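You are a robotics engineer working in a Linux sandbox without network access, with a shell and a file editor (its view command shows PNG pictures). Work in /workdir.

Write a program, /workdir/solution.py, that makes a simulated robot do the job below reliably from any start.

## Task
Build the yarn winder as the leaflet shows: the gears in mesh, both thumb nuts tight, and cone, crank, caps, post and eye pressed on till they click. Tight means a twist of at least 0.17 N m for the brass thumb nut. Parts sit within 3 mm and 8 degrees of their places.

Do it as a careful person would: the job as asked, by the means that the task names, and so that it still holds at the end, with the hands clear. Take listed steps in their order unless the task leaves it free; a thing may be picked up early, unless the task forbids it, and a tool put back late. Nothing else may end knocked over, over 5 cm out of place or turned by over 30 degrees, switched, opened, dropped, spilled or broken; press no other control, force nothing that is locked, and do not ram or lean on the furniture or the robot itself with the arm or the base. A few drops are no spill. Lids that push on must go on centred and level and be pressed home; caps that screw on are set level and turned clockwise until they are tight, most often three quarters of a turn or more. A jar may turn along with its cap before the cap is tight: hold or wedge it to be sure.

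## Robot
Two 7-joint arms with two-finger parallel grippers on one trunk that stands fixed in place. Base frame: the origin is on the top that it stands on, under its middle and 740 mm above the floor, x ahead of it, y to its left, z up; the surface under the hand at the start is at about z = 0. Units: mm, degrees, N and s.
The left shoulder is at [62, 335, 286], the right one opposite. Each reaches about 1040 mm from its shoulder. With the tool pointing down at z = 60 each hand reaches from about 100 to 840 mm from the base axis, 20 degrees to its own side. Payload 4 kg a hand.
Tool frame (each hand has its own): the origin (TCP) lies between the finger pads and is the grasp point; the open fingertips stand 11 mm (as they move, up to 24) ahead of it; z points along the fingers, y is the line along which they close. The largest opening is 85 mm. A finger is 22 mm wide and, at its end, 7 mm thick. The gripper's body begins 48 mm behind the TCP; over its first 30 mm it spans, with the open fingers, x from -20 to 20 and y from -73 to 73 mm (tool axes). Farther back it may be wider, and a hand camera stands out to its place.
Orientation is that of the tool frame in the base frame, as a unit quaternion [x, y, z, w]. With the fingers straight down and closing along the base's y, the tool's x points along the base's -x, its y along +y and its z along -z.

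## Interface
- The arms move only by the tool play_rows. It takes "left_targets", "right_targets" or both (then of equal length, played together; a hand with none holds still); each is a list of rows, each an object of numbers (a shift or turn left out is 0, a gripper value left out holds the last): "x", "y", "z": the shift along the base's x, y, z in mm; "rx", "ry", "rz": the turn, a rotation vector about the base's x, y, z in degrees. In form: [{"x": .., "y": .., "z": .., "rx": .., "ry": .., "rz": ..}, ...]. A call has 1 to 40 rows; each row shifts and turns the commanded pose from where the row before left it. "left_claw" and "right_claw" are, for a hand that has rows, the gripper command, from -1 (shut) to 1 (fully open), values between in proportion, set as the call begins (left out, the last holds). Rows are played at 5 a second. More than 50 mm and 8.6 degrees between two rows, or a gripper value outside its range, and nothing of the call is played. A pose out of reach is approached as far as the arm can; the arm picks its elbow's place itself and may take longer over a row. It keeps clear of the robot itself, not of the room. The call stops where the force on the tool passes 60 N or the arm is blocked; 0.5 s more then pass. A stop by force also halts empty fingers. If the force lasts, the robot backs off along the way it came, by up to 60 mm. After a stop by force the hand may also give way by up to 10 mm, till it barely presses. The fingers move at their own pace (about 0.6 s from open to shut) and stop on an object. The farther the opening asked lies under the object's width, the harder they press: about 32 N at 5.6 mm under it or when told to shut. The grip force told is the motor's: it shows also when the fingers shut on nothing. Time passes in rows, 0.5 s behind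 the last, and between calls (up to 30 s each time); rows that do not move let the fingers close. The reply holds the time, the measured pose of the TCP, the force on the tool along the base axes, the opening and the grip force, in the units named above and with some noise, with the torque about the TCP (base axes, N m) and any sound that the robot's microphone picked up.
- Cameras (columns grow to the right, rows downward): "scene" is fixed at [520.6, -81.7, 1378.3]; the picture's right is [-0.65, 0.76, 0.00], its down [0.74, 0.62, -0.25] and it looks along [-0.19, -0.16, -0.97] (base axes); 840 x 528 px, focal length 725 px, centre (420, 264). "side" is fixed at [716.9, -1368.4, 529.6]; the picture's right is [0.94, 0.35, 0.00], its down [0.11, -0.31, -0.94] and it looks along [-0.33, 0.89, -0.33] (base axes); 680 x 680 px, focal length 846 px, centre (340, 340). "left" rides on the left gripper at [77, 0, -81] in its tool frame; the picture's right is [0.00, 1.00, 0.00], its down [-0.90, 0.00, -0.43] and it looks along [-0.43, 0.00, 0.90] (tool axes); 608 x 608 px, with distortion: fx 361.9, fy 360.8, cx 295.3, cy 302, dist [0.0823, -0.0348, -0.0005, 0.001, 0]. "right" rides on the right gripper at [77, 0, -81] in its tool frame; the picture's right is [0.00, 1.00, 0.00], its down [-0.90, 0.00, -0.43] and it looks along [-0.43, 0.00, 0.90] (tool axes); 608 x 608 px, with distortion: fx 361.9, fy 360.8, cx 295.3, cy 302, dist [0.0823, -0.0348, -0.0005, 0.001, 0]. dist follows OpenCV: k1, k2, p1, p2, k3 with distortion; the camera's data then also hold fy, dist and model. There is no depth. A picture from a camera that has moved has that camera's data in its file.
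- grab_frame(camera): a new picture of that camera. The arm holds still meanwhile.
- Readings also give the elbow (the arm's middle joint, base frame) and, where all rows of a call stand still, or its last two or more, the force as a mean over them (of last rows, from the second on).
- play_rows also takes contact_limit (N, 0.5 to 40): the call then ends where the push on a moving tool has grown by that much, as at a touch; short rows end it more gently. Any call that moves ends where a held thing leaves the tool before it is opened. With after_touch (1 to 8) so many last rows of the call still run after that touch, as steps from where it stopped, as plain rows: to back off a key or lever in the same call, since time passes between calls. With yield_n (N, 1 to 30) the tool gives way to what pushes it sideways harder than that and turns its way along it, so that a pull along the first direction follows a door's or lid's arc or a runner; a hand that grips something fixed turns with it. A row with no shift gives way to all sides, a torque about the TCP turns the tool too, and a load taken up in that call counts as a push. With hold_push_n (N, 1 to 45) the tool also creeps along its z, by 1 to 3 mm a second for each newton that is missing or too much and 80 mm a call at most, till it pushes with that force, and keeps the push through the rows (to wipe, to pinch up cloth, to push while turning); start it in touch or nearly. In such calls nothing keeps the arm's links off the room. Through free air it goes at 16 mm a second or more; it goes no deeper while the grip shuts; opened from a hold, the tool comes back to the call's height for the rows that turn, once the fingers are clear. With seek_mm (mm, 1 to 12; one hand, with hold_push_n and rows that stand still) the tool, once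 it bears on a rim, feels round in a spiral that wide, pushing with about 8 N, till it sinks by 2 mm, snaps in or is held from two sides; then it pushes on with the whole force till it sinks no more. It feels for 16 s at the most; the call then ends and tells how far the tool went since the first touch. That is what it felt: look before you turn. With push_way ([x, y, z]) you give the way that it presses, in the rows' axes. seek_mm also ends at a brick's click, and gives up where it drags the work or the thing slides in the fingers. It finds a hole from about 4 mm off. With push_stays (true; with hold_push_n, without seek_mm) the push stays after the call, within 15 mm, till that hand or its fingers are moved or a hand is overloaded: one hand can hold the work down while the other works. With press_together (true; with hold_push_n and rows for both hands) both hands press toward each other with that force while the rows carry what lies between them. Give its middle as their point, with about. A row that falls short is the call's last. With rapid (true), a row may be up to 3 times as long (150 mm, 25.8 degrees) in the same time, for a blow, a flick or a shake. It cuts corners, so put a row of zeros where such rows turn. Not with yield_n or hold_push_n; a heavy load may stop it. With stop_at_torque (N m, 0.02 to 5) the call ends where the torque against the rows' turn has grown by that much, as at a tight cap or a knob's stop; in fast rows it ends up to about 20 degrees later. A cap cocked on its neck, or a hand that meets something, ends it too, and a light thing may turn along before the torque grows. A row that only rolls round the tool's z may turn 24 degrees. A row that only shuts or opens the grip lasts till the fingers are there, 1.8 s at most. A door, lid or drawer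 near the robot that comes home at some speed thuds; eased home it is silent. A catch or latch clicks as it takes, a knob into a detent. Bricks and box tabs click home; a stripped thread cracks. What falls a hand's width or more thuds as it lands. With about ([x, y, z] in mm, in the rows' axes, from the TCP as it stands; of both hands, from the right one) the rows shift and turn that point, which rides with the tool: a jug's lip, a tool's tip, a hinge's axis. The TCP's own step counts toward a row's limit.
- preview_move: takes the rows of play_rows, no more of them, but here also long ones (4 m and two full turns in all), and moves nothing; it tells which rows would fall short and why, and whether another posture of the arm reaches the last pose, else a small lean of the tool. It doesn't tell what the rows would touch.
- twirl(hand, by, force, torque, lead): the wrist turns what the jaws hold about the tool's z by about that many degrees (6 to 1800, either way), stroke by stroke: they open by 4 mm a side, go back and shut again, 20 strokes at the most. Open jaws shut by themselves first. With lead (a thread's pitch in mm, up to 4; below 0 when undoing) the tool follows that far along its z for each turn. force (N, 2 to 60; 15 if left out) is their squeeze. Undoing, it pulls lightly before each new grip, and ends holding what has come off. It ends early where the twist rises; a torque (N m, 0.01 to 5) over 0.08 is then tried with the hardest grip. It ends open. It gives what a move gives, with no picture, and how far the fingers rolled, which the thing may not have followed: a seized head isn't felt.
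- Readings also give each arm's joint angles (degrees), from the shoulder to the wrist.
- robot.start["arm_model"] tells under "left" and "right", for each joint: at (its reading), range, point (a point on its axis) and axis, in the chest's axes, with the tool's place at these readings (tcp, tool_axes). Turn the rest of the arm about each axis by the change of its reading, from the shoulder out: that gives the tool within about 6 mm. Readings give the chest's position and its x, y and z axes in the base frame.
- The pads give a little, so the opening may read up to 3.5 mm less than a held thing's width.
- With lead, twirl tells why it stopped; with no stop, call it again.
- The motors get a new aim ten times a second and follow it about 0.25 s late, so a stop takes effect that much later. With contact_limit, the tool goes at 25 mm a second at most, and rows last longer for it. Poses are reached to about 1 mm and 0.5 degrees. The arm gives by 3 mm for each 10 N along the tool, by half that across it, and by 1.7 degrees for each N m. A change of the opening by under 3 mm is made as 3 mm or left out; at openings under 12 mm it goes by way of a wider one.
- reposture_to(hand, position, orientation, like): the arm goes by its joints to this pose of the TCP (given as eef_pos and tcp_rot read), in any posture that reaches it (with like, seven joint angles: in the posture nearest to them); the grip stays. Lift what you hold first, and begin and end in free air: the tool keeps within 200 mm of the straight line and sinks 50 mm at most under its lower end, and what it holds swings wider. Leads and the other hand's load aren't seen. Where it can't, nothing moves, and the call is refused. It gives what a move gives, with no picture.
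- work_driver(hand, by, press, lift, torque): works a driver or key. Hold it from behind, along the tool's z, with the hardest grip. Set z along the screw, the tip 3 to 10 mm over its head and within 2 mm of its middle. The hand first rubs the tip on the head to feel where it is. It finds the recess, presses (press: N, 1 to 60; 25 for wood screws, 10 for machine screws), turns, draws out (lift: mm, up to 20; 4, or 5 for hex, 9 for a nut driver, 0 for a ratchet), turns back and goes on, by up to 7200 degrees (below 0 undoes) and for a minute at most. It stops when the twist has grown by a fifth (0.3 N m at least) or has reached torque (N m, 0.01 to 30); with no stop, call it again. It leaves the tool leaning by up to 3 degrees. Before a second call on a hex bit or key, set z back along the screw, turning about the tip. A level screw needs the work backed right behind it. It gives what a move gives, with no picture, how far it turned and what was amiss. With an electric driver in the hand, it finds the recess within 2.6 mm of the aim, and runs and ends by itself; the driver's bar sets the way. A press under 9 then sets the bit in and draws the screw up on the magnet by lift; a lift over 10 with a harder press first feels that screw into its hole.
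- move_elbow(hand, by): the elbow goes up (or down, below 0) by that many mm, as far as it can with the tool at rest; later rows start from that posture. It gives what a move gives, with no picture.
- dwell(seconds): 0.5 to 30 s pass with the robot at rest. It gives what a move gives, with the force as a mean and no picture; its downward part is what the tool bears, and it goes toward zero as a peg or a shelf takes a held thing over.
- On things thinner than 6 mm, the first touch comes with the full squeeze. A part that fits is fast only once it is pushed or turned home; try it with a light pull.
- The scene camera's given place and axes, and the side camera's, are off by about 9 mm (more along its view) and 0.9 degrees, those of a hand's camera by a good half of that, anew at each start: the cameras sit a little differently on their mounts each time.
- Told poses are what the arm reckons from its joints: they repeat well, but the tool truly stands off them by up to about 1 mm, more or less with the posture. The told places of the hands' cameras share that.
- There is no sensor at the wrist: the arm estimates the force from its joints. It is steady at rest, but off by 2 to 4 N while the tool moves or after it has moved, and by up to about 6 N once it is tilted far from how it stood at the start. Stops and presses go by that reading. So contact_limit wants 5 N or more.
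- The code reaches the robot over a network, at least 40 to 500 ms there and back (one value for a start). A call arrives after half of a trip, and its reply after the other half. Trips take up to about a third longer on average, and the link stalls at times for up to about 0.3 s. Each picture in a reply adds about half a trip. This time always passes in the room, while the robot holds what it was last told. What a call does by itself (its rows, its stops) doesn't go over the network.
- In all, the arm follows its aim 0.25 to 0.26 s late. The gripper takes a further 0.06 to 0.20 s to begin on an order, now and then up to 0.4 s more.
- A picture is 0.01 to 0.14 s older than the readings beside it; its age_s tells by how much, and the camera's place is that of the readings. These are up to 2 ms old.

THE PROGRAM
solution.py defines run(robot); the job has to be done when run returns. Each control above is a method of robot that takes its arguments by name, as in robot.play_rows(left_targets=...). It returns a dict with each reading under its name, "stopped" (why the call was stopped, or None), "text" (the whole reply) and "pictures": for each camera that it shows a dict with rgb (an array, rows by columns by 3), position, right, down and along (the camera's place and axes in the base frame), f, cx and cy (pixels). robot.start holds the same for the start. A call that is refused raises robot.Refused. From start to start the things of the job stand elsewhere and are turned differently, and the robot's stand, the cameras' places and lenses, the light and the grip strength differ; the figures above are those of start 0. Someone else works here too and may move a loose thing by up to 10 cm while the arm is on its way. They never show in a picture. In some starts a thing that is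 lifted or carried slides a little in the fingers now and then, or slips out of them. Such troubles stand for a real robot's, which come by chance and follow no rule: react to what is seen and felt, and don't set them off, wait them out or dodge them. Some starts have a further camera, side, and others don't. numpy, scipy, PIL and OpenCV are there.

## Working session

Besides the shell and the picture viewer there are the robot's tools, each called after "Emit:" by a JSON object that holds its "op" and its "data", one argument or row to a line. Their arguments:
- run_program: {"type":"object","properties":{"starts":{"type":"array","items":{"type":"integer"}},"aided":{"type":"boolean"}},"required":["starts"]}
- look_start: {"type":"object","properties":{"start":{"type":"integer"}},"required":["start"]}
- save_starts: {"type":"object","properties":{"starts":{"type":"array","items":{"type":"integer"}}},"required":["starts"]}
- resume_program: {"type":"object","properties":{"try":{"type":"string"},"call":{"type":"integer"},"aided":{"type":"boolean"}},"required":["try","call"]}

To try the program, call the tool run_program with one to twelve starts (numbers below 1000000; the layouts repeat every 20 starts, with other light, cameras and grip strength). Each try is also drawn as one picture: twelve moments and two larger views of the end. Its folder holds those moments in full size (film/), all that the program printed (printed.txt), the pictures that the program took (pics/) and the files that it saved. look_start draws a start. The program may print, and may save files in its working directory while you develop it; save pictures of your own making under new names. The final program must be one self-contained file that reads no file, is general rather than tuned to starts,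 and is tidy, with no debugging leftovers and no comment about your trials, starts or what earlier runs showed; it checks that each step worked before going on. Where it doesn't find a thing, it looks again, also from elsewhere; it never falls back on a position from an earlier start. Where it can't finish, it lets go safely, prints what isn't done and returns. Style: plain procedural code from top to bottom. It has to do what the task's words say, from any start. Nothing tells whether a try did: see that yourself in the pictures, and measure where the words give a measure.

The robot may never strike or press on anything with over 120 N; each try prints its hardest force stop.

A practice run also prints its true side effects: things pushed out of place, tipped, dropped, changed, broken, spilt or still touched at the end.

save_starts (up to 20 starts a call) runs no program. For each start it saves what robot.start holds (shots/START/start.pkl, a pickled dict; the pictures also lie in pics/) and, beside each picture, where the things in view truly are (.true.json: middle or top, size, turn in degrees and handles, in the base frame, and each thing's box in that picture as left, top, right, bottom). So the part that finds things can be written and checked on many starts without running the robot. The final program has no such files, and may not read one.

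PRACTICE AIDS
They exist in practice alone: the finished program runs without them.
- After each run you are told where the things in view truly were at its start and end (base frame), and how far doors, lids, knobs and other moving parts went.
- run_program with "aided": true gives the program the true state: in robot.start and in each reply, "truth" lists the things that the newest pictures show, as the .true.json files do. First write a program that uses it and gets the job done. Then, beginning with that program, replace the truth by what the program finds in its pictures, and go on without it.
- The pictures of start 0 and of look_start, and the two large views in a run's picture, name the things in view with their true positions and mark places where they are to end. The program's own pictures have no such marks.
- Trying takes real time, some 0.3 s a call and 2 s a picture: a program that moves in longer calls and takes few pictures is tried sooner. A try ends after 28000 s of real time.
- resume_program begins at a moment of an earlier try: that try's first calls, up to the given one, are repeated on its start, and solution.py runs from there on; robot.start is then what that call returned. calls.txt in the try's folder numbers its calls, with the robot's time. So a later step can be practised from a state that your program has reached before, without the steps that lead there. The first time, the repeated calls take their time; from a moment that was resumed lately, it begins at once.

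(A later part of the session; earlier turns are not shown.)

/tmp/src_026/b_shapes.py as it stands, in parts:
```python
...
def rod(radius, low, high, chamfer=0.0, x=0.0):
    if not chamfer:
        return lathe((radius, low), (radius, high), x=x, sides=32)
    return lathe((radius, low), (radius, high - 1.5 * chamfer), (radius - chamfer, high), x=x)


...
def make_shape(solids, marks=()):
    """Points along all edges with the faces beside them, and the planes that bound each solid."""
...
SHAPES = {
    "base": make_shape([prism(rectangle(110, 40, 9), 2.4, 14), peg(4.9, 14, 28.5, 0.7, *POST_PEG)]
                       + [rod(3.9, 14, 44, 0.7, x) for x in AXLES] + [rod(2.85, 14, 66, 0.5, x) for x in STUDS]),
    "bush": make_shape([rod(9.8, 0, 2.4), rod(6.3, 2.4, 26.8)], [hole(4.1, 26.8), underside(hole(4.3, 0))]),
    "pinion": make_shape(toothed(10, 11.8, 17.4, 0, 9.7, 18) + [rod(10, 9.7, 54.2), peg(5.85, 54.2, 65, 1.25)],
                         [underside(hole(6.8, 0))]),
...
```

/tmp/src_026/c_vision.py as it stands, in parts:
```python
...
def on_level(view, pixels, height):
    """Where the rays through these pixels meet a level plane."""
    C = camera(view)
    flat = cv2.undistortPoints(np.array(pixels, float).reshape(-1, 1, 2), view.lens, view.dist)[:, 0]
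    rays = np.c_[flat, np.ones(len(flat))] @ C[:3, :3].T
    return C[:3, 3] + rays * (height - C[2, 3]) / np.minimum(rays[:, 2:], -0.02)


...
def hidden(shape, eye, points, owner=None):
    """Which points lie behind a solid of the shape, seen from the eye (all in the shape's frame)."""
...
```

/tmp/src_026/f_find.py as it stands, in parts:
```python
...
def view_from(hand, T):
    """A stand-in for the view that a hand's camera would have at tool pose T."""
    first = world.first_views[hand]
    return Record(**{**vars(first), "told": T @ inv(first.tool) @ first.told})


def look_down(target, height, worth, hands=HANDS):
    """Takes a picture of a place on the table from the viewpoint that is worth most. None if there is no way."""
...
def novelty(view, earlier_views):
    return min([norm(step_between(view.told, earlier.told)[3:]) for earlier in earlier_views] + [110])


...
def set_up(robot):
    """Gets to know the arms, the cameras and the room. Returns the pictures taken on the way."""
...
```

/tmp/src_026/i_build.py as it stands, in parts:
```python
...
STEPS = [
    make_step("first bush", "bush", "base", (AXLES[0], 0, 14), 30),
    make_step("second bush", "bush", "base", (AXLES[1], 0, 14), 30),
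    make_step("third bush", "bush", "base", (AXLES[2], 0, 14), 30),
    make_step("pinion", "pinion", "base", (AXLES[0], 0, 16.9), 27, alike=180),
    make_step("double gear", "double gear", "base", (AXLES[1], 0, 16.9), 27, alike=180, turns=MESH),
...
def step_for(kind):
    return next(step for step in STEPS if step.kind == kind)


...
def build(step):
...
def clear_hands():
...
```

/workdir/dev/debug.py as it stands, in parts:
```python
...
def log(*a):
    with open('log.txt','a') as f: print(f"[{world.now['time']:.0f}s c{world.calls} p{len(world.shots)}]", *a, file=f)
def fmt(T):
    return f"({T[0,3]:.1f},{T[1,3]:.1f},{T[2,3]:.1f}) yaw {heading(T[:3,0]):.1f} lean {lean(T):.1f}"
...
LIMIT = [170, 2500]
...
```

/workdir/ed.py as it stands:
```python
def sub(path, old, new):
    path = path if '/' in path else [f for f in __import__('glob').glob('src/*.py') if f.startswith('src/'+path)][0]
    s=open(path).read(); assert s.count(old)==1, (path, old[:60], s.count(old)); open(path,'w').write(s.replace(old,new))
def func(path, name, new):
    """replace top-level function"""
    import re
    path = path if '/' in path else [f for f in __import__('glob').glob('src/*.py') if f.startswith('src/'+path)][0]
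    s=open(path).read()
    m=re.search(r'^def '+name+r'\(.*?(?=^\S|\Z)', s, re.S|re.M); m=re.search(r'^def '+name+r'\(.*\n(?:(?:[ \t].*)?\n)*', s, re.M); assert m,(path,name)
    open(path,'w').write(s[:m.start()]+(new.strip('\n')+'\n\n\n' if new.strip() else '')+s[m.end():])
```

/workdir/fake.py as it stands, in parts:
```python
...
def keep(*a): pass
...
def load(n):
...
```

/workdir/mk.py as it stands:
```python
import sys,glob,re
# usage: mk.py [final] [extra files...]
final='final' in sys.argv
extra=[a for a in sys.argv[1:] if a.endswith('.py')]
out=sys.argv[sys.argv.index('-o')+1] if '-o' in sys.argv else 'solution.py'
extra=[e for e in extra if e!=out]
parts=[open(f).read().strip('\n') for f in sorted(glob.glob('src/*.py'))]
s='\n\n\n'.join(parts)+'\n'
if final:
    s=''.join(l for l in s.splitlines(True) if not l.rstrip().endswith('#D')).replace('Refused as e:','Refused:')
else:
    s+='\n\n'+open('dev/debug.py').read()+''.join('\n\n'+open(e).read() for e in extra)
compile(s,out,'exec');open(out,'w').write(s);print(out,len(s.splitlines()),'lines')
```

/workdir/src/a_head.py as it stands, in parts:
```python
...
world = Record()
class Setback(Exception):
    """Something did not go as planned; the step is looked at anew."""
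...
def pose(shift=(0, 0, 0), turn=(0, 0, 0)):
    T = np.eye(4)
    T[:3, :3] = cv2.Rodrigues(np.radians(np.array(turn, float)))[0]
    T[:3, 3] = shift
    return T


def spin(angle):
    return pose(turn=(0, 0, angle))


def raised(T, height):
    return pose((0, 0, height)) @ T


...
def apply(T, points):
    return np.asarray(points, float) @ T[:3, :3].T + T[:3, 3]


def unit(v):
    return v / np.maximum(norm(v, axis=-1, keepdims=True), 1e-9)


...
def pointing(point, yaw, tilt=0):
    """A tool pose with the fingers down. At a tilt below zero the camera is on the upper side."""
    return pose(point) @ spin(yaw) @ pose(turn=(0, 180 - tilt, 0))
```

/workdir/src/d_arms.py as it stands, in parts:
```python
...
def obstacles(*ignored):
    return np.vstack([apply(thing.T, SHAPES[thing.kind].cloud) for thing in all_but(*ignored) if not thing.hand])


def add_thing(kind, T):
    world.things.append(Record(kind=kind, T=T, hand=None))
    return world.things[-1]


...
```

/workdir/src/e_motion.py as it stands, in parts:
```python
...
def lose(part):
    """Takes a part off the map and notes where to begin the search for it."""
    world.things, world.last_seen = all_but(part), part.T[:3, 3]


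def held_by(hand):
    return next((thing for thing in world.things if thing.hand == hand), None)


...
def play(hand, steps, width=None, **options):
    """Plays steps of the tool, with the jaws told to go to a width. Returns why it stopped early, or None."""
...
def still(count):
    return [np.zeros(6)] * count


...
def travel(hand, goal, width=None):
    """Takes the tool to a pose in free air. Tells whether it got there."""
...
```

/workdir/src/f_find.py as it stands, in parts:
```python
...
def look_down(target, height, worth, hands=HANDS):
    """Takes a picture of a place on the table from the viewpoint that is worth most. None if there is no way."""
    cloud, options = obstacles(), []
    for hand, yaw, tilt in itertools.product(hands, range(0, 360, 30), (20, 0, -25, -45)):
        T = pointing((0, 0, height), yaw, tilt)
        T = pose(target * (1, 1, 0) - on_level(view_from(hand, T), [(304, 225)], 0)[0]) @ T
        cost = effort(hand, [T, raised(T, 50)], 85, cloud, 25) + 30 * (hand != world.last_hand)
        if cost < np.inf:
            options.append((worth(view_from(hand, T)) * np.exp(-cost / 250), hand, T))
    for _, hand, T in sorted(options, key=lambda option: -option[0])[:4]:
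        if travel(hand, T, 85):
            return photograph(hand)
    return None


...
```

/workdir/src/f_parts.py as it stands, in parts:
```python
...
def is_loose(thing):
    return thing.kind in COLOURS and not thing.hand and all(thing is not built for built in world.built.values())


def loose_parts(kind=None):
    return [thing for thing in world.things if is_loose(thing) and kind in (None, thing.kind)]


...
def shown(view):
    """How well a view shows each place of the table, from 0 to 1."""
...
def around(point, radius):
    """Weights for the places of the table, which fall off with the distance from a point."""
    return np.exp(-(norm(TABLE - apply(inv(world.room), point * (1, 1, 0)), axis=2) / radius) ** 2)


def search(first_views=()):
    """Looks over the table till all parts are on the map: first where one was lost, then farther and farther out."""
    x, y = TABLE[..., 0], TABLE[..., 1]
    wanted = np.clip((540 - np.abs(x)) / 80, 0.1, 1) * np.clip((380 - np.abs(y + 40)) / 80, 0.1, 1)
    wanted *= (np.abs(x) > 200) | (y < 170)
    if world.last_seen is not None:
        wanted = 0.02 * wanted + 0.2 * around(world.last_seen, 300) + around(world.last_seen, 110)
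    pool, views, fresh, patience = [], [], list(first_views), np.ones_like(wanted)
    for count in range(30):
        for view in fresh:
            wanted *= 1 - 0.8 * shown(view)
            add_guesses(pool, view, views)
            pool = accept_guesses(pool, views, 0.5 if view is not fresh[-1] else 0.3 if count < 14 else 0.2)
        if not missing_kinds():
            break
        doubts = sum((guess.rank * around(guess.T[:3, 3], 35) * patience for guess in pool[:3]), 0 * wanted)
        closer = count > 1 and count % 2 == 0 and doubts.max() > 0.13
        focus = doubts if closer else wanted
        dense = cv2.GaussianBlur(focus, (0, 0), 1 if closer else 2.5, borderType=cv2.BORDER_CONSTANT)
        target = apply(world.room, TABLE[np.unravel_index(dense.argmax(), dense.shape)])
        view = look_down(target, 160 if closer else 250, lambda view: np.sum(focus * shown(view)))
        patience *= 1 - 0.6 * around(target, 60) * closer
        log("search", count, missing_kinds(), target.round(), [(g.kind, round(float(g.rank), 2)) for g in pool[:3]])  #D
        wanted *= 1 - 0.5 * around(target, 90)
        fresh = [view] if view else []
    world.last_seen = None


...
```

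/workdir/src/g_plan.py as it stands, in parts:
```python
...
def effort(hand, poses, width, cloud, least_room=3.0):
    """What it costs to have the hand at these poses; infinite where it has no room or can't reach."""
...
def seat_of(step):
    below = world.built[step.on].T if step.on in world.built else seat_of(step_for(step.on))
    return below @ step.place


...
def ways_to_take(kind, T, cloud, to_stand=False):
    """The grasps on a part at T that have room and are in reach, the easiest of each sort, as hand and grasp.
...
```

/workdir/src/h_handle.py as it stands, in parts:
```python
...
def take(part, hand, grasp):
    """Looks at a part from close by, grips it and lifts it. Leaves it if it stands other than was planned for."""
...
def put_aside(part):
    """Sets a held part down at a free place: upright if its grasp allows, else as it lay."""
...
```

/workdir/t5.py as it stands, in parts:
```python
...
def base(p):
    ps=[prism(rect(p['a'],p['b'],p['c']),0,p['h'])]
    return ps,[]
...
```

```bash
cd /workdir && python3 - <<'EOF'
from ed import *
sub('f_find','''    """Takes a picture of a place on the table from the viewpoint that is worth most. None if there is no way."""''','''    """Takes a picture of a place, from the viewpoint at a height over it that is worth most. None if there is no way."""''')
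sub('f_find','''        T = pointing((0, 0, height), yaw, tilt)
        T = pose(target * (1, 1, 0) - on_level(view_from(hand, T), [(304, 225)], 0)[0]) @ T
''','''        T = pointing((0, 0, target[2] + height), yaw, tilt)
        T = pose(target - on_level(view_from(hand, T), [(304, 225)], target[2])[0]) @ T
''')
sub('f_parts','''def search(first_views=()):''','''def look_around(point):
    """Pictures of a place from close by, from three sides."""
    views, probes = [], point + 9 * np.vstack([np.eye(3), -np.eye(3)[:2]])

    def worth(view):
        eye, seen = view.told[:3, 3], np.ones(len(probes), bool)
        for thing in world.things:
            seen &= ~hidden(SHAPES[thing.kind], apply(inv(thing.T), eye), apply(inv(thing.T), probes))
        ways = np.array([(0, 0, 1)] + [unit(earlier.told[:3, 3] - point) for earlier in views])
        return (seen.mean() + 0.05) * np.prod(norm(ways - unit(eye - point), axis=1) + 0.1)

    for _ in range(3):
        views += itertools.islice(filter(None, (look_down(point, height, worth) for height in (70, 110, 170))), 1)
    return views


def search(first_views=()):''')
EOF
cat > dev/drops.py <<'EOF'
LIMIT[:] = [220, 3000]
RNG = np.random.default_rng()
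DROP = []
_play_route = play_route
def play_route(hand, steps, width):
    if not DROP or not held_by(hand): return _play_route(hand, steps, width)
    k = int(RNG.uniform(*DROP) * len(steps)); DROP[:] = []
    _play_route(hand, steps[:k], None)
    part = held_by(hand); part.hand = None
    log("DROP", part.kind, k, len(steps), fmt(inv(world.base.T) @ part.T))
    play(hand, (steps[k:] + still(3))[:3], min(part.width + 25, 85))
    lose(part)
    raise Setback("dropped")
def _run(robot):
    search(set_up(robot))
    y = world.base.T[1, 3]
    built = 9 if y < -300 else 0 if y < -180 else 6 if y < -125 else 3
    for step in STEPS[:built]: build(step)
    samples, t0 = [], _time.time()
    todo = loose_parts(); todo = [todo[i] for i in RNG.permutation(len(todo))]
    todo += [None] * 0
    for part in todo:
        if _time.time() - t0 > 1700: break
        if all(part is not t for t in world.things): continue
        try:
            world.barred = []
            ways = ways_to_take(part.kind, part.T, obstacles(part), True)
            if not ways or not take(part, *ways[0]): continue
            hand = part.hand; step = step_for(part.kind)
            near = RNG.random() < 0.5
            DROP[:] = (0.7, 1) if near else (0.15, 0.7)
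            goal = raised(seat_of(step), step.entry + 20 + 30 * (ways[0][1].tilt != 0))
            for turn in RNG.permutation(range(0, 360, 45)):
                if effort(hand, [goal @ spin(turn) @ part.grasp.G], part.width, obstacles()) < np.inf: travel(hand, goal @ spin(turn) @ part.grasp.G)
            DROP[:] = []
            put_aside(part); continue
        except Setback as e:
            log("SETBACK", e)
            DROP[:] = []
            if "dropped" not in str(e) and "slipped" not in str(e): world.last_seen = None; continue
        at, world.last_seen, found, far = world.last_seen * (1, 1, 0), None, None, []
        for k in range(3):
            view = look_down(at, 250, lambda view: np.sum(around(at, 110 + 100 * k) * shown(view)) * novelty(view, far))
            if view is None: continue
            far.append(view); keep("far_" + part.kind, view, None, 304, 1)
            known = [apply(t.T, SHAPES[t.kind].middle) for t in world.things if t.kind == part.kind] + [np.array(s["truth"]["centre"]) for s in samples if s["kind"] == part.kind]
            word = {"green cap": "cone cap", "crank": "purple crank", "cone": "yarn cone"}.get(part.kind, part.kind)
            if k == 0: log("names", [e["name"] for e in view.truth or []][-4:])
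            hits = [e for e in view.truth or [] if (word in e["name"] or part.kind == "green cap" and "green" in e["name"] and "cap" in e["name"]) and all(norm(e["centre"] - c) > 8 for c in known)]
            if hits: found = hits[0]; break
        if not found: log("NOT SEEN", part.kind); continue
        close = look_around(np.array(found["centre"]))
        for view in close: keep("close_" + part.kind, view, found["centre"], 100, 2)
        log("SAMPLE", part.kind, found, apply(inv(world.base.T), found["centre"]), "moved %.0f" % norm(found["centre"][:2] - at[:2]))
        samples.append(dict(kind=part.kind, truth=found, at=at, far=[v.rec for v in far], close=[v.rec for v in close], things=[(t.kind, t.T.copy(), not is_loose(t)) for t in world.things], mounts=dict(world.mounts), room=world.room))
        _pickle.dump([{**s, "far": [vars(v) for v in s["far"]], "close": [vars(v) for v in s["close"]]} for s in samples], open("samples.pkl", "wb"))
        add_thing("blob", pose(found["centre"]))
    clear_hands()
SHAPES["blob"] = make_shape([rod(10, -8, 10)])
DUMP = False
EOF
python3 mk.py dev/drops.py; python3 - <<'EOF'
import json,glob
names=set()
for f in glob.glob('/workdir/shots/*/pics/*true.json'):
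    d=json.load(open(f))
    for e in (d if isinstance(d,list) else d.get('things',[])): names.add(e['name'])
print(names)
EOF
```

```text
solution.py 2128 lines
{'black end cap', 'green drive gear', 'blue platter', 'brass bush', 'white yarn cone', 'black spacer', 'white double gear', 'purple crank', 'grey bridge plate', 'blue pinion', 'white crank grip', 'brass thumb nut'}
```

Emit:
{"op": "run_program", "data": {
  "starts": [41,42,46,58],
  "aided": true
}}

```text
start 41: the program ran to its end; ended at 841 s after 384 calls; force stops 0; side effects: none; picture: runs/027_start41/film.png
truly, at the start (base frame, mm): brass bush middle [169.0, -232.0, 14.0], turned 3.0 degrees; brass bush middle [145.0, -536.0, 14.0], turned 143.0 degrees; brass bush middle [327.0, -211.0, 14.0], turned 24.0 degrees; blue pinion middle [486.0, -52.0, 33.0], turned -115.0 degrees; white double gear middle [161.0, -66.0, 19.0], turned 67.0 degrees; green drive gear middle [297.0, -526.0, 33.0], turned -59.0 degrees; black spacer middle [141.0, -188.0, 16.0], turned 76.0 degrees; black spacer middle [379.0, -562.0, 16.0], turned 147.0 degrees; grey bridge plate middle [433.0, -364.0, 16.0], turned -88.0 degrees; white crank grip middle [329.0, -639.0, 12.0], turned -80.0 degrees; blue platter middle [259.0, -91.0, 14.0], turned 2.0 degrees; brass thumb nut middle [187.0, -466.0, 7.0], turned 155.0 degrees; brass thumb nut middle [177.0, -732.0, 7.0], turned -73.0 degrees; purple crank middle [141.0, -600.0, 12.0], turned 130.0 degrees; black end cap middle [387.0, -434.0, 7.0], turned 53.0 degrees; white yarn cone middle [416.0, -170.0, 17.0], turned 152.0 degrees
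truly, at the end (base frame, mm): brass bush middle [320.0, -362.0, 28.0], turned -162.0 degrees; brass bush middle [320.0, -404.0, 28.0], turned 22.0 degrees; brass bush middle [320.0, -323.0, 28.0], turned 24.0 degrees; blue pinion middle [320.0, -323.0, 50.0], turned -89.0 degrees; white double gear middle [320.0, -362.0, 36.0], turned -90.0 degrees; green drive gear middle [320.0, -404.0, 50.0], turned -89.0 degrees; black spacer middle [320.0, -446.0, 30.0], turned 31.0 degrees; black spacer middle [320.0, -292.0, 30.0], turned -151.0 degrees; grey bridge plate middle [320.0, -368.0, 50.0], turned -90.0 degrees; white crank grip middle [373.0, -447.0, 12.0], turned 107.0 degrees; blue platter middle [307.0, -183.0, 14.0], turned -72.0 degrees; brass thumb nut middle [117.0, -347.0, 7.0], turned -90.0 degrees; brass thumb nut middle [200.0, -681.0, 7.0], turned -69.0 degrees; purple crank middle [280.0, -494.0, 23.0], turned -78.0 degrees; black end cap middle [375.0, -429.0, 7.0], turned 81.0 degrees; white yarn cone middle [417.0, -167.0, 17.0], turned 90.0 degrees

start 42: the program ran to its end; ended at 1111 s after 430 calls; force stops 0; side effects: none; picture: runs/027_start42/film.png
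truly, at the start (base frame, mm): brass bush middle [441.0, -88.0, 14.0], turned -58.0 degrees; brass bush middle [303.0, -36.0, 14.0], turned 154.0 degrees; brass bush middle [148.0, -42.0, 14.0], turned -22.0 degrees; blue pinion middle [357.0, -39.0, 33.0], turned 148.0 degrees; white double gear middle [452.0, 143.0, 19.0], turned 12.0 degrees; green drive gear middle [505.0, -604.0, 33.0], turned -51.0 degrees; black spacer middle [219.0, -40.0, 16.0], turned 114.0 degrees; black spacer middle [227.0, -473.0, 16.0], turned 146.0 degrees; grey bridge plate middle [480.0, -213.0, 16.0], turned -90.0 degrees; white crank grip middle [438.0, -155.0, 12.0], turned -18.0 degrees; blue platter middle [200.0, 63.0, 14.0], turned -155.0 degrees; brass thumb nut middle [427.0, -353.0, 7.0], turned -14.0 degrees; brass thumb nut middle [287.0, -577.0, 7.0], turned -89.0 degrees; purple crank middle [90.0, -449.0, 12.0], turned 125.0 degrees; black end cap middle [317.0, -353.0, 7.0], turned -101.0 degrees; white yarn cone middle [623.0, 63.0, 17.0], turned 174.0 degrees
truly, at the end (base frame, mm): brass bush middle [441.0, -89.0, 8.0], turned -30.0 degrees; brass bush middle [308.0, -12.0, 8.0], turned 173.0 degrees; brass bush middle [185.0, -48.0, 14.0], turned -45.0 degrees; blue pinion middle [438.0, -136.0, 17.0], turned 136.0 degrees; white double gear middle [490.0, -16.0, 17.0], turned -52.0 degrees; green drive gear middle [505.0, -604.0, 33.0], turned -51.0 degrees; black spacer middle [362.0, -134.0, 30.0], turned 118.0 degrees; black spacer middle [438.0, -159.0, 8.0], turned -108.0 degrees; grey bridge plate middle [379.0, -232.0, 18.0], turned 6.0 degrees; white crank grip middle [385.0, -258.0, 26.0], turned -56.0 degrees; blue platter middle [242.0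, -12.0, 14.0], turned -153.0 degrees; brass thumb nut middle [419.0, -258.0, 14.0], turned -107.0 degrees; brass thumb nut middle [444.0, -254.0, 7.0], turned 22.0 degrees; purple crank middle [90.0, -449.0, 12.0], turned 125.0 degrees; black end cap middle [353.0, -354.0, 7.0], turned -160.0 degrees; white yarn cone middle [623.0, 63.0, 17.0], turned 174.0 degrees

start 46: the program ran to its end; ended at 1266 s after 480 calls; force stops 0; side effects: wd knob on the floor; picture: runs/027_start46/film.png
truly, at the start (base frame, mm): brass bush middle [356.0, 210.0, 14.0], turned 24.0 degrees; brass bush middle [81.0, -218.0, 14.0], turned -174.0 degrees; brass bush middle [337.0, -296.0, 14.0], turned 17.0 degrees; blue pinion middle [514.0, 113.0, 33.0], turned 55.0 degrees; white double gear middle [95.0, 170.0, 19.0], turned -89.0 degrees; green drive gear middle [240.0, -535.0, 33.0], turned 176.0 degrees; black spacer middle [177.0, -245.0, 16.0], turned 122.0 degrees; black spacer middle [249.0, -467.0, 16.0], turned -142.0 degrees; grey bridge plate middle [430.0, -163.0, 16.0], turned -90.0 degrees; white crank grip middle [237.0, -195.0, 12.0], turned 39.0 degrees; blue platter middle [259.0, 46.0, 14.0], turned 142.0 degrees; brass thumb nut middle [379.0, -569.0, 7.0], turned -95.0 degrees; brass thumb nut middle [191.0, -116.0, 7.0], turned 157.0 degrees; purple crank middle [416.0, -404.0, 12.0], turned -2.0 degrees; black end cap middle [469.0, -446.0, 7.0], turned -141.0 degrees; white yarn cone middle [446.0, -6.0, 17.0], turned 18.0 degrees
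truly, at the end (base frame, mm): brass bush middle [320.0, -162.0, 28.0], turned 37.0 degrees; brass bush middle [320.0, -204.0, 28.0], turned -56.0 degrees; brass bush middle [320.0, -123.0, 28.0], turned 1.0 degrees; blue pinion middle [320.0, -123.0, 50.0], turned -90.0 degrees; white double gear middle [320.0, -161.0, 36.0], turned 89.0 degrees; green drive gear middle [320.0, -204.0, 50.0], turned -88.0 degrees; black spacer middle [326.0, -63.0, 22.0], turned -154.0 degrees; black spacer middle [382.0, -130.0, 8.0], turned 43.0 degrees; grey bridge plate middle [314.0, -177.0, 51.0], turned 170.0 degrees; white crank grip middle [391.0, -861.0, -730.0], turned -47.0 degrees; blue platter middle [295.0, -18.0, 21.0], turned -175.0 degrees; brass thumb nut middle [454.0, -334.0, 7.0], turned 71.0 degrees; brass thumb nut middle [288.0, -98.0, 21.0], turned 169.0 degrees; purple crank middle [300.0, -339.0, 23.0], turned -61.0 degrees; black end cap middle [468.0, -474.0, 7.0], turned 127.0 degrees; white yarn cone middle [447.0, -9.0, 17.0], turned -45.0 degrees
third bush: the bush slipped out of the fingers
third bush: the grip on the bush failed
third bush: a part is not where it was

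start 58: the program ran to its end; ended at 1088 s after 506 calls; force stops 0; side effects: none; picture: runs/027_start58/film.png
truly, at the start (base frame, mm): brass bush middle [316.0, -194.0, 14.0], turned -21.0 degrees; brass bush middle [89.0, -45.0, 14.0], turned 162.0 degrees; brass bush middle [447.0, -274.0, 14.0], turned -67.0 degrees; blue pinion middle [271.0, 108.0, 33.0], turned -109.0 degrees; white double gear middle [51.0, 166.0, 19.0], turned -162.0 degrees; green drive gear middle [546.0, -371.0, 33.0], turned 127.0 degrees; black spacer middle [218.0, -92.0, 16.0], turned -150.0 degrees; black spacer middle [420.0, -221.0, 16.0], turned 6.0 degrees; grey bridge plate middle [419.0, -23.0, 16.0], turned -45.0 degrees; white crank grip middle [649.0, -328.0, 12.0], turned -93.0 degrees; blue platter middle [153.0, 24.0, 14.0], turned -23.0 degrees; brass thumb nut middle [519.0, -172.0, 7.0], turned -135.0 degrees; brass thumb nut middle [375.0, -295.0, 7.0], turned 105.0 degrees; purple crank middle [722.0, -159.0, 12.0], turned -154.0 degrees; black end cap middle [417.0, -76.0, 7.0], turned -31.0 degrees; white yarn cone middle [105.0, -123.0, 17.0], turned -158.0 degrees
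truly, at the end (base frame, mm): brass bush middle [341.0, -101.0, 28.0], turned 39.0 degrees; brass bush middle [371.0, -130.0, 28.0], turned -125.0 degrees; brass bush middle [313.0, -73.0, 28.0], turned -171.0 degrees; blue pinion middle [305.0, -33.0, 28.0], turned -171.0 degrees; white double gear middle [103.0, -21.0, 19.0], turned -81.0 degrees; green drive gear middle [370.0, -129.0, 57.0], turned 177.0 degrees; black spacer middle [163.0, -117.0, 8.0], turned -165.0 degrees; black spacer middle [345.0, -62.0, 22.0], turned 179.0 degrees; grey bridge plate middle [373.0, -82.0, 19.0], turned 84.0 degrees; white crank grip middle [507.0, -205.0, 12.0], turned 37.0 degrees; blue platter middle [152.0, 24.0, 14.0], turned -23.0 degrees; brass thumb nut middle [467.0, -21.0, 7.0], turned 14.0 degrees; brass thumb nut middle [231.0, -103.0, 7.0], turned 29.0 degrees; purple crank middle [480.0, -145.0, 12.0], turned -77.0 degrees; black end cap middle [440.0, -119.0, 7.0], turned -114.0 degrees; white yarn cone middle [109.0, -132.0, 17.0], turned -80.0 degrees
```

```bash
cd /workdir; for s in 41 42 46 58; do echo "== $s"; grep -hE "DROP|SAMPLE|NOT SEEN|left the tool|blocked|limit at|LINKS|reposture" runs/027_start$s/log.txt | python3 -c "
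import sys,re
for l in sys.stdin:
    if 'SOUND' in l: continue
    m=re.search(r\"SAMPLE (.*?) \{.*'tilt': (\d+).*'foot_top_z': (\[.*?\]).*\} (\[.*\]) (moved.*)\",l)
    if m: print('    ->','tilt',m[2],m[3],re.sub(r'\s+',' ',m[4]),m[5])
    else: print(re.sub(r'^\[.*?\] +','',re.sub(r' yaw.*','',l.strip()))[:110],end='\n' if 'DROP' not in l else '')
"; done; grep -h "elbow" runs/027_start58/log.txt | cut -c1-150 | head -12;  grep -c "elbow" runs/027_start58/log.txt
```

```text
== 41
DROP crank 22 27 (102.7,-41.1,149.4)    -> tilt 0 [0.0, 45.0] [139.3 -40.8 23.5] moved 37
DROP green cap 8 10 (-36.3,-26.8,213.3)NOT SEEN green cap
DROP nut 17 23 (8.8,-23.9,113.9)    -> tilt 180 [0.0, 14.0] [ -9.2 -202.4 7.5] moved 179
DROP end cap 6 24 (81.8,58.2,136.6)    -> tilt 0 [0.0, 13.0] [78.1 54.8 7.5] moved 5
DROP post 19 22 (-109.2,29.3,49.7)NOT SEEN post
DROP grip 8 17 (203.0,18.4,137.3)    -> tilt 180 [0.0, 24.0] [93.1 52.7 12.5] moved 115
DROP platter 12 31 (-181.3,-16.2,100.4)    -> tilt 0 [0.0, 27.0] [-171.5 -10.9 14.5] moved 11
== 42
reposture right [-139.   15.   22.   76.   -6.   90.    6.] [-121.   18.   49.   77.  -13.   91.   14.]
DROP grip 4 7 (43.7,20.2,106.6)    -> tilt 0 [14.0, 38.0] [49.2 17.7 26.6] moved 6
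DROP nut 15 21 (66.2,38.8,85.5)    -> tilt 180 [0.0, 14.0] [51.1 70.7 7.6] moved 35
DROP spacer 4 6 (-82.4,-30.4,76.3)    -> tilt 0 [14.0, 46.0] [-69.8 -9.5 30.6] moved 24
DROP platter 5 11 (-190.2,-128.0,112.5)    -> tilt 0 [0.0, 27.0] [-191.6 -129.7 14.6] moved 2
DROP spacer 16 17 (-61.9,0.1,114.7)    -> tilt 90 [11.0, 33.0] [-48.8 23.5 22.6] moved 27
DROP post 6 10 (-125.0,37.9,48.5)NOT SEEN post
DROP double gear 8 15 (-142.4,84.4,118.1)    -> tilt 123 [-24.0, 59.0] [-189. 115.3 17.6] moved 56
DROP green cap 4 13 (-231.5,123.1,192.0)NOT SEEN green cap
DROP nut 14 36 (71.3,50.9,85.7)    -> tilt 26 [1.0, 27.0] [54.1 47.7 14.6] moved 17
DROP pinion 10 14 (-40.6,0.2,91.3)    -> tilt 113 [-11.0, 46.0] [-67.9 66.5 17.6] moved 72
DROP end cap 9 18 (124.5,-36.1,166.9)    -> tilt 180 [0.0, 13.0] [150.3 -18.2 7.6] moved 31
DROP bush 2 15 (-167.5,-68.1,108.3)    -> tilt 98 [-7.0, 24.0] [-191.7 -63.7 8.6] moved 25
DROP bush 5 22 (-159.1,-205.1,118.4)    -> tilt 0 [0.0, 27.0] [-155.5 -186.7 14.6] moved 19
DROP bush 4 14 (-114.9,70.4,118.3)    -> tilt 98 [-8.0, 24.0] [-114.9 69.4 8.6] moved 1
DROP bridge 19 21 (16.4,5.1,100.2)    -> tilt 180 [14.0, 22.0] [28.2 7.6 18.6] moved 12
== 46
stopped: play_rows stopped in row 9 (right hand): the held thing left the tool; the commanded pose is now the 
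DROP nut 14 26 (135.1,113.3,122.7)    -> tilt 180 [0.0, 14.0] [179.9 135.1 7.7] moved 50
DROP nut 3 5 (-56.0,-32.5,96.0)    -> tilt 0 [14.0, 28.0] [-55.3 -32. 21.7] moved 1
DROP spacer 12 14 (-23.1,18.6,114.8)    -> tilt 90 [-2.0, 18.0] [-23.8 62.2 8.7] moved 44
DROP end cap 3 17 (291.6,150.4,137.2)    -> tilt 180 [0.0, 13.0] [319.8 149.8 7.7] moved 28
DROP crank 6 18 (188.9,92.5,205.8)    -> tilt 0 [0.0, 45.0] [185.6 -18.9 23.7] moved 111
DROP grip 33 36 (82.3,-3.5,167.1)    -> tilt 90 [-743.0, -717.0] [ 707.2 74.5 -729.3] moved 630
DROP bridge 19 21 (14.3,2.9,101.5)    -> tilt 37 [38.0, 64.0] [23.6 -5.6 51.7] moved 13
DROP platter 7 16 (-137.1,-33.2,104.0)    -> tilt 16 [-1.0, 42.0] [-134.4 -25.3 21.7] moved 8
DROP green cap 10 19 (-43.6,-141.1,211.7)NOT SEEN green cap
DROP spacer 21 22 (-62.4,-0.7,114.5)    -> tilt 90 [12.0, 32.0] [-90.5 5.9 22.7] moved 29
DROP post 10 16 (-121.2,42.5,110.2)NOT SEEN post
== 58
reposture right [ 4. 14. -3. 76.  1. 89. -1.] [ 4. 15. -3. 76.  1. 89. -1.]
reposture right [ 4. 15. -3. 76.  1. 89. -0.] [ 4. 15. -3. 76.  1. 89. -1.]
reposture right [ 4. 15. -3. 76.  1. 89. -0.] [ 4. 15. -3. 76.  1. 89. -1.]
reposture right [ 4. 15. -3. 76.  1. 89. -0.] [ 4. 15. -3. 76.  1. 89. -1.]
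reposture right [-26.  14.  15.  76.  -4.  90.   4.] [-38.  15.  -3.  76.   1.  89.  -1.]
DROP spacer 16 22 (-2.5,4.3,85.7)    -> tilt 90 [12.0, 32.0] [-15.8 30. 22.5] moved 29
DROP nut 8 11 (-17.2,-7.6,84.8)    -> tilt 180 [0.0, 14.0] [-67. -79.8 7.5] moved 88
DROP bridge 21 29 (13.5,30.3,102.5)    -> tilt 2 [12.0, 27.0] [15.3 31.5 19.5] moved 2
DROP pinion 10 11 (-31.5,1.0,63.9)    -> tilt 101 [0.0, 55.0] [-64.6 22. 28.5] moved 39
DROP nut 16 28 (19.6,49.1,178.0)    -> tilt 180 [0.0, 14.0] [ 41.1 145.4 7.5] moved 99
DROP double gear 13 30 (-250.7,-88.4,152.4)    -> tilt 0 [0.0, 37.0] [-215.4 -112.8 19.5] moved 43
DROP crank 10 19 (201.0,51.3,128.0)    -> tilt 90 [-5.0, 29.0] [138.2 67.3 12.5] moved 65
DROP eye 20 23 (-62.3,51.8,164.8)NOT SEEN eye
reposture left [157.  36. -86.  74.  37. 101. -34.] [-126.   18.   49.   77.  -13.   91.   14.]
reposture left [156.  36. -87.  74.  37. 100. -34.] [-126.   18.   49.   77.  -13.   91.   14.]
DROP spacer 1 10 (-89.7,-86.2,77.0)    -> tilt 90 [-3.0, 19.0] [-105. -137.9 8.5] moved 54
DROP drive gear 12 14 (49.1,0.5,90.9)    -> tilt 3 [23.0, 92.0] [49.4 0.5 57.5] moved 0
reposture left [156.  36. -86.  74.  37. 100. -34.] [-126.   18.   49.   77.  -13.   91.   14.]
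DROP grip 19 35 (222.9,49.3,136.6)    -> tilt 0 [0.0, 24.0] [199.8 44.2 12.5] moved 24
[9s c6 p0]    elbow left [ 28.  58. -31.  56.   8.  88. 130.] 138 to [ 34.  56. -12.  56.  -7.  88. 138.] 183
[64s c33 p3]    elbow left [ 81. -24.  22.  75.  20. 113. -30.] 134 to [ 69. -22.  19.  75.  16. 112. -23.] 167
[718s c285 p50]    elbow left [ 81. -29. -54.  91. -31. 106.  64.] 108 to [123. -11. -43.  91. -14.  94.  36.] 149
[723s c288 p50]    elbow left [136. -16. -74.  85. -16. 100.  26.] 112 to [148.  -5. -78.  85.  -6.  96.  11.] 193
4
```

```bash
cd /workdir && grep -nE -B2 -A2 "reposture" runs/027_start58/log.txt | cut -c1-250 | head -70
```

```text
31-[146s c48 p8] found drive gear (545.5,-369.9,-0.2) yaw -52.7 lean 0.0 rank 0.38 weight 0.8
32-[160s c50 p9] search 2 ['bush', 'eye'] [ 688. -274.    6.] [('eye', 0.26), ('eye', 0.2), ('eye', 0.18)]
33:[177s c57 p9]    reposture right [ 4. 14. -3. 76.  1. 89. -1.] [ 4. 15. -3. 76.  1. 89. -1.]
34:[188s c65 p9]    reposture right [ 4. 15. -3. 76.  1. 89. -0.] [ 4. 15. -3. 76.  1. 89. -1.]
35:[193s c68 p9]    reposture right [ 4. 15. -3. 76.  1. 89. -0.] [ 4. 15. -3. 76.  1. 89. -1.]
36:[198s c71 p9]    reposture right [ 4. 15. -3. 76.  1. 89. -0.] [ 4. 15. -3. 76.  1. 89. -1.]
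37-[199s c72 p9] search 3 ['bush', 'eye'] [-71. -41.   6.] [('eye', 0.25), ('eye', 0.25), ('eye', 0.24)]
38-[206s c74 p10] search 4 ['bush', 'eye'] [ 688. -274.    6.] [('eye', 0.25), ('eye', 0.25), ('eye', 0.24)]
39-[206s c74 p10] found eye (698.7,-257.0,7.8) yaw 55.6 lean 90.0 rank 0.62 weight 3.7
40-[214s c76 p11] search 5 ['bush'] [ 386. -573.    6.] []
41:[220s c78 p11]    reposture right [-26.  14.  15.  76.  -4.  90.   4.] [-38.  15.  -3.  76.   1.  89.  -1.]
42-[229s c81 p12] search 6 ['bush'] [-124.  -23.    6.] []
43-[229s c81 p12] found bush (88.4,-46.1,-0.0) yaw 0.0 lean 0.0 rank 0.50 weight 0.7
--
133-[880s c358 p62] names ['brass thumb nut', 'purple crank', 'black end cap', 'white yarn cone']
134-[896s c362 p64] NOT SEEN eye
135:[916s c367 p64]    reposture left [157.  36. -86.  74.  37. 101. -34.] [-126.   18.   49.   77.  -13.   91.   14.]
136-[916s c367 p64]    refused it found no way there; nothing moved
137-[916s c367 p64] SETBACK the left arm found no way
138:[921s c369 p64]    reposture left [156.  36. -87.  74.  37. 100. -34.] [-126.   18.   49.   77.  -13.   91.   14.]
139-[921s c369 p64]    refused it found no way there; nothing moved
140-[921s c369 p64] SETBACK the left arm found no way
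--
151-[1008s c397 p71] names ['brass thumb nut', 'purple crank', 'black end cap', 'white yarn cone']
152-[1030s c403 p74] SAMPLE drive gear {'name': 'green drive gear', 'centre': [370.0, -129.0, 57.0], 'size': [59.0, 58.0, 65.0], 'yaw': 177.0, 'tilt': 3, 'foot_top_z': [23.0, 92.0]} [49.4  0.5 57.5] moved 0
153:[1036s c405 p74]    reposture left [156.  36. -86.  74.  37. 100. -34.] [-126.   18.   49.   77.  -13.   91.   14.]
154-[1036s c405 p74]    refused it found no way there; nothing moved
155-[1036s c405 p74] SETBACK the left arm found no way
```

```bash
cd /workdir && ls && wc -l src/*.py && cat mk.py ed.py
```

```text
cal3.pkl
cal3b.pkl
crop.py
dev
ed.py
fake.py
mk.py
mo.py
mont.py
off.py
pics
pr.sh
rs.py
runs
shots
sm.py
solution.py
src
st.py
start0
t1.py
t10.py
t11.py
t12.py
t13.py
t14.py
t15.py
t16.py
t17.py
t18.py
t19.py
t2.py
t20.py
t21.py
t22.py
t23.py
t24.py
t3.py
t30.py
t31.py
t32.py
t33.py
t4.py
t40.py
t41.py
t5.py
t6.py
t7.py
t8.py
t9.py
v
   89 src/a_head.py
  137 src/b_shapes.py
  192 src/c_vision.py
  194 src/d_arms.py
  268 src/e_motion.py
  149 src/f_find.py
  294 src/f_parts.py
  242 src/g_plan.py
  118 src/h_handle.py
  324 src/i_build.py
 2007 total
import sys,glob,re
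# usage: mk.py [final] [extra files...]
final='final' in sys.argv
extra=[a for a in sys.argv[1:] if a.endswith('.py')]
out=sys.argv[sys.argv.index('-o')+1] if '-o' in sys.argv else 'solution.py'
extra=[e for e in extra if e!=out]
parts=[open(f).read().strip('\n') for f in sorted(glob.glob('src/*.py'))]
s='\n\n\n'.join(parts)+'\n'
if final:
    s=''.join(l for l in s.splitlines(True) if not l.rstrip().endswith('#D')).replace('Refused as e:','Refused:')
else:
    s+='\n\n'+open('dev/debug.py').read()+''.join('\n\n'+open(e).read() for e in extra)
compile(s,out,'exec');open(out,'w').write(s);print(out,len(s.splitlines()),'lines')
def sub(path, old, new):
    path = path if '/' in path else [f for f in __import__('glob').glob('src/*.py') if f.startswith('src/'+path)][0]
    s=open(path).read(); assert s.count(old)==1, (path, old[:60], s.count(old)); open(path,'w').write(s.replace(old,new))
def func(path, name, new):
    """replace top-level function"""
    import re
    path = path if '/' in path else [f for f in __import__('glob').glob('src/*.py') if f.startswith('src/'+path)][0]
    s=open(path).read()
    m=re.search(r'^def '+name+r'\(.*?(?=^\S|\Z)', s, re.S|re.M); m=re.search(r'^def '+name+r'\(.*\n(?:(?:[ \t].*)?\n)*', s, re.M); assert m,(path,name)
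    open(path,'w').write(s[:m.start()]+(new.strip('\n')+'\n\n\n' if new.strip() else '')+s[m.end():])
```

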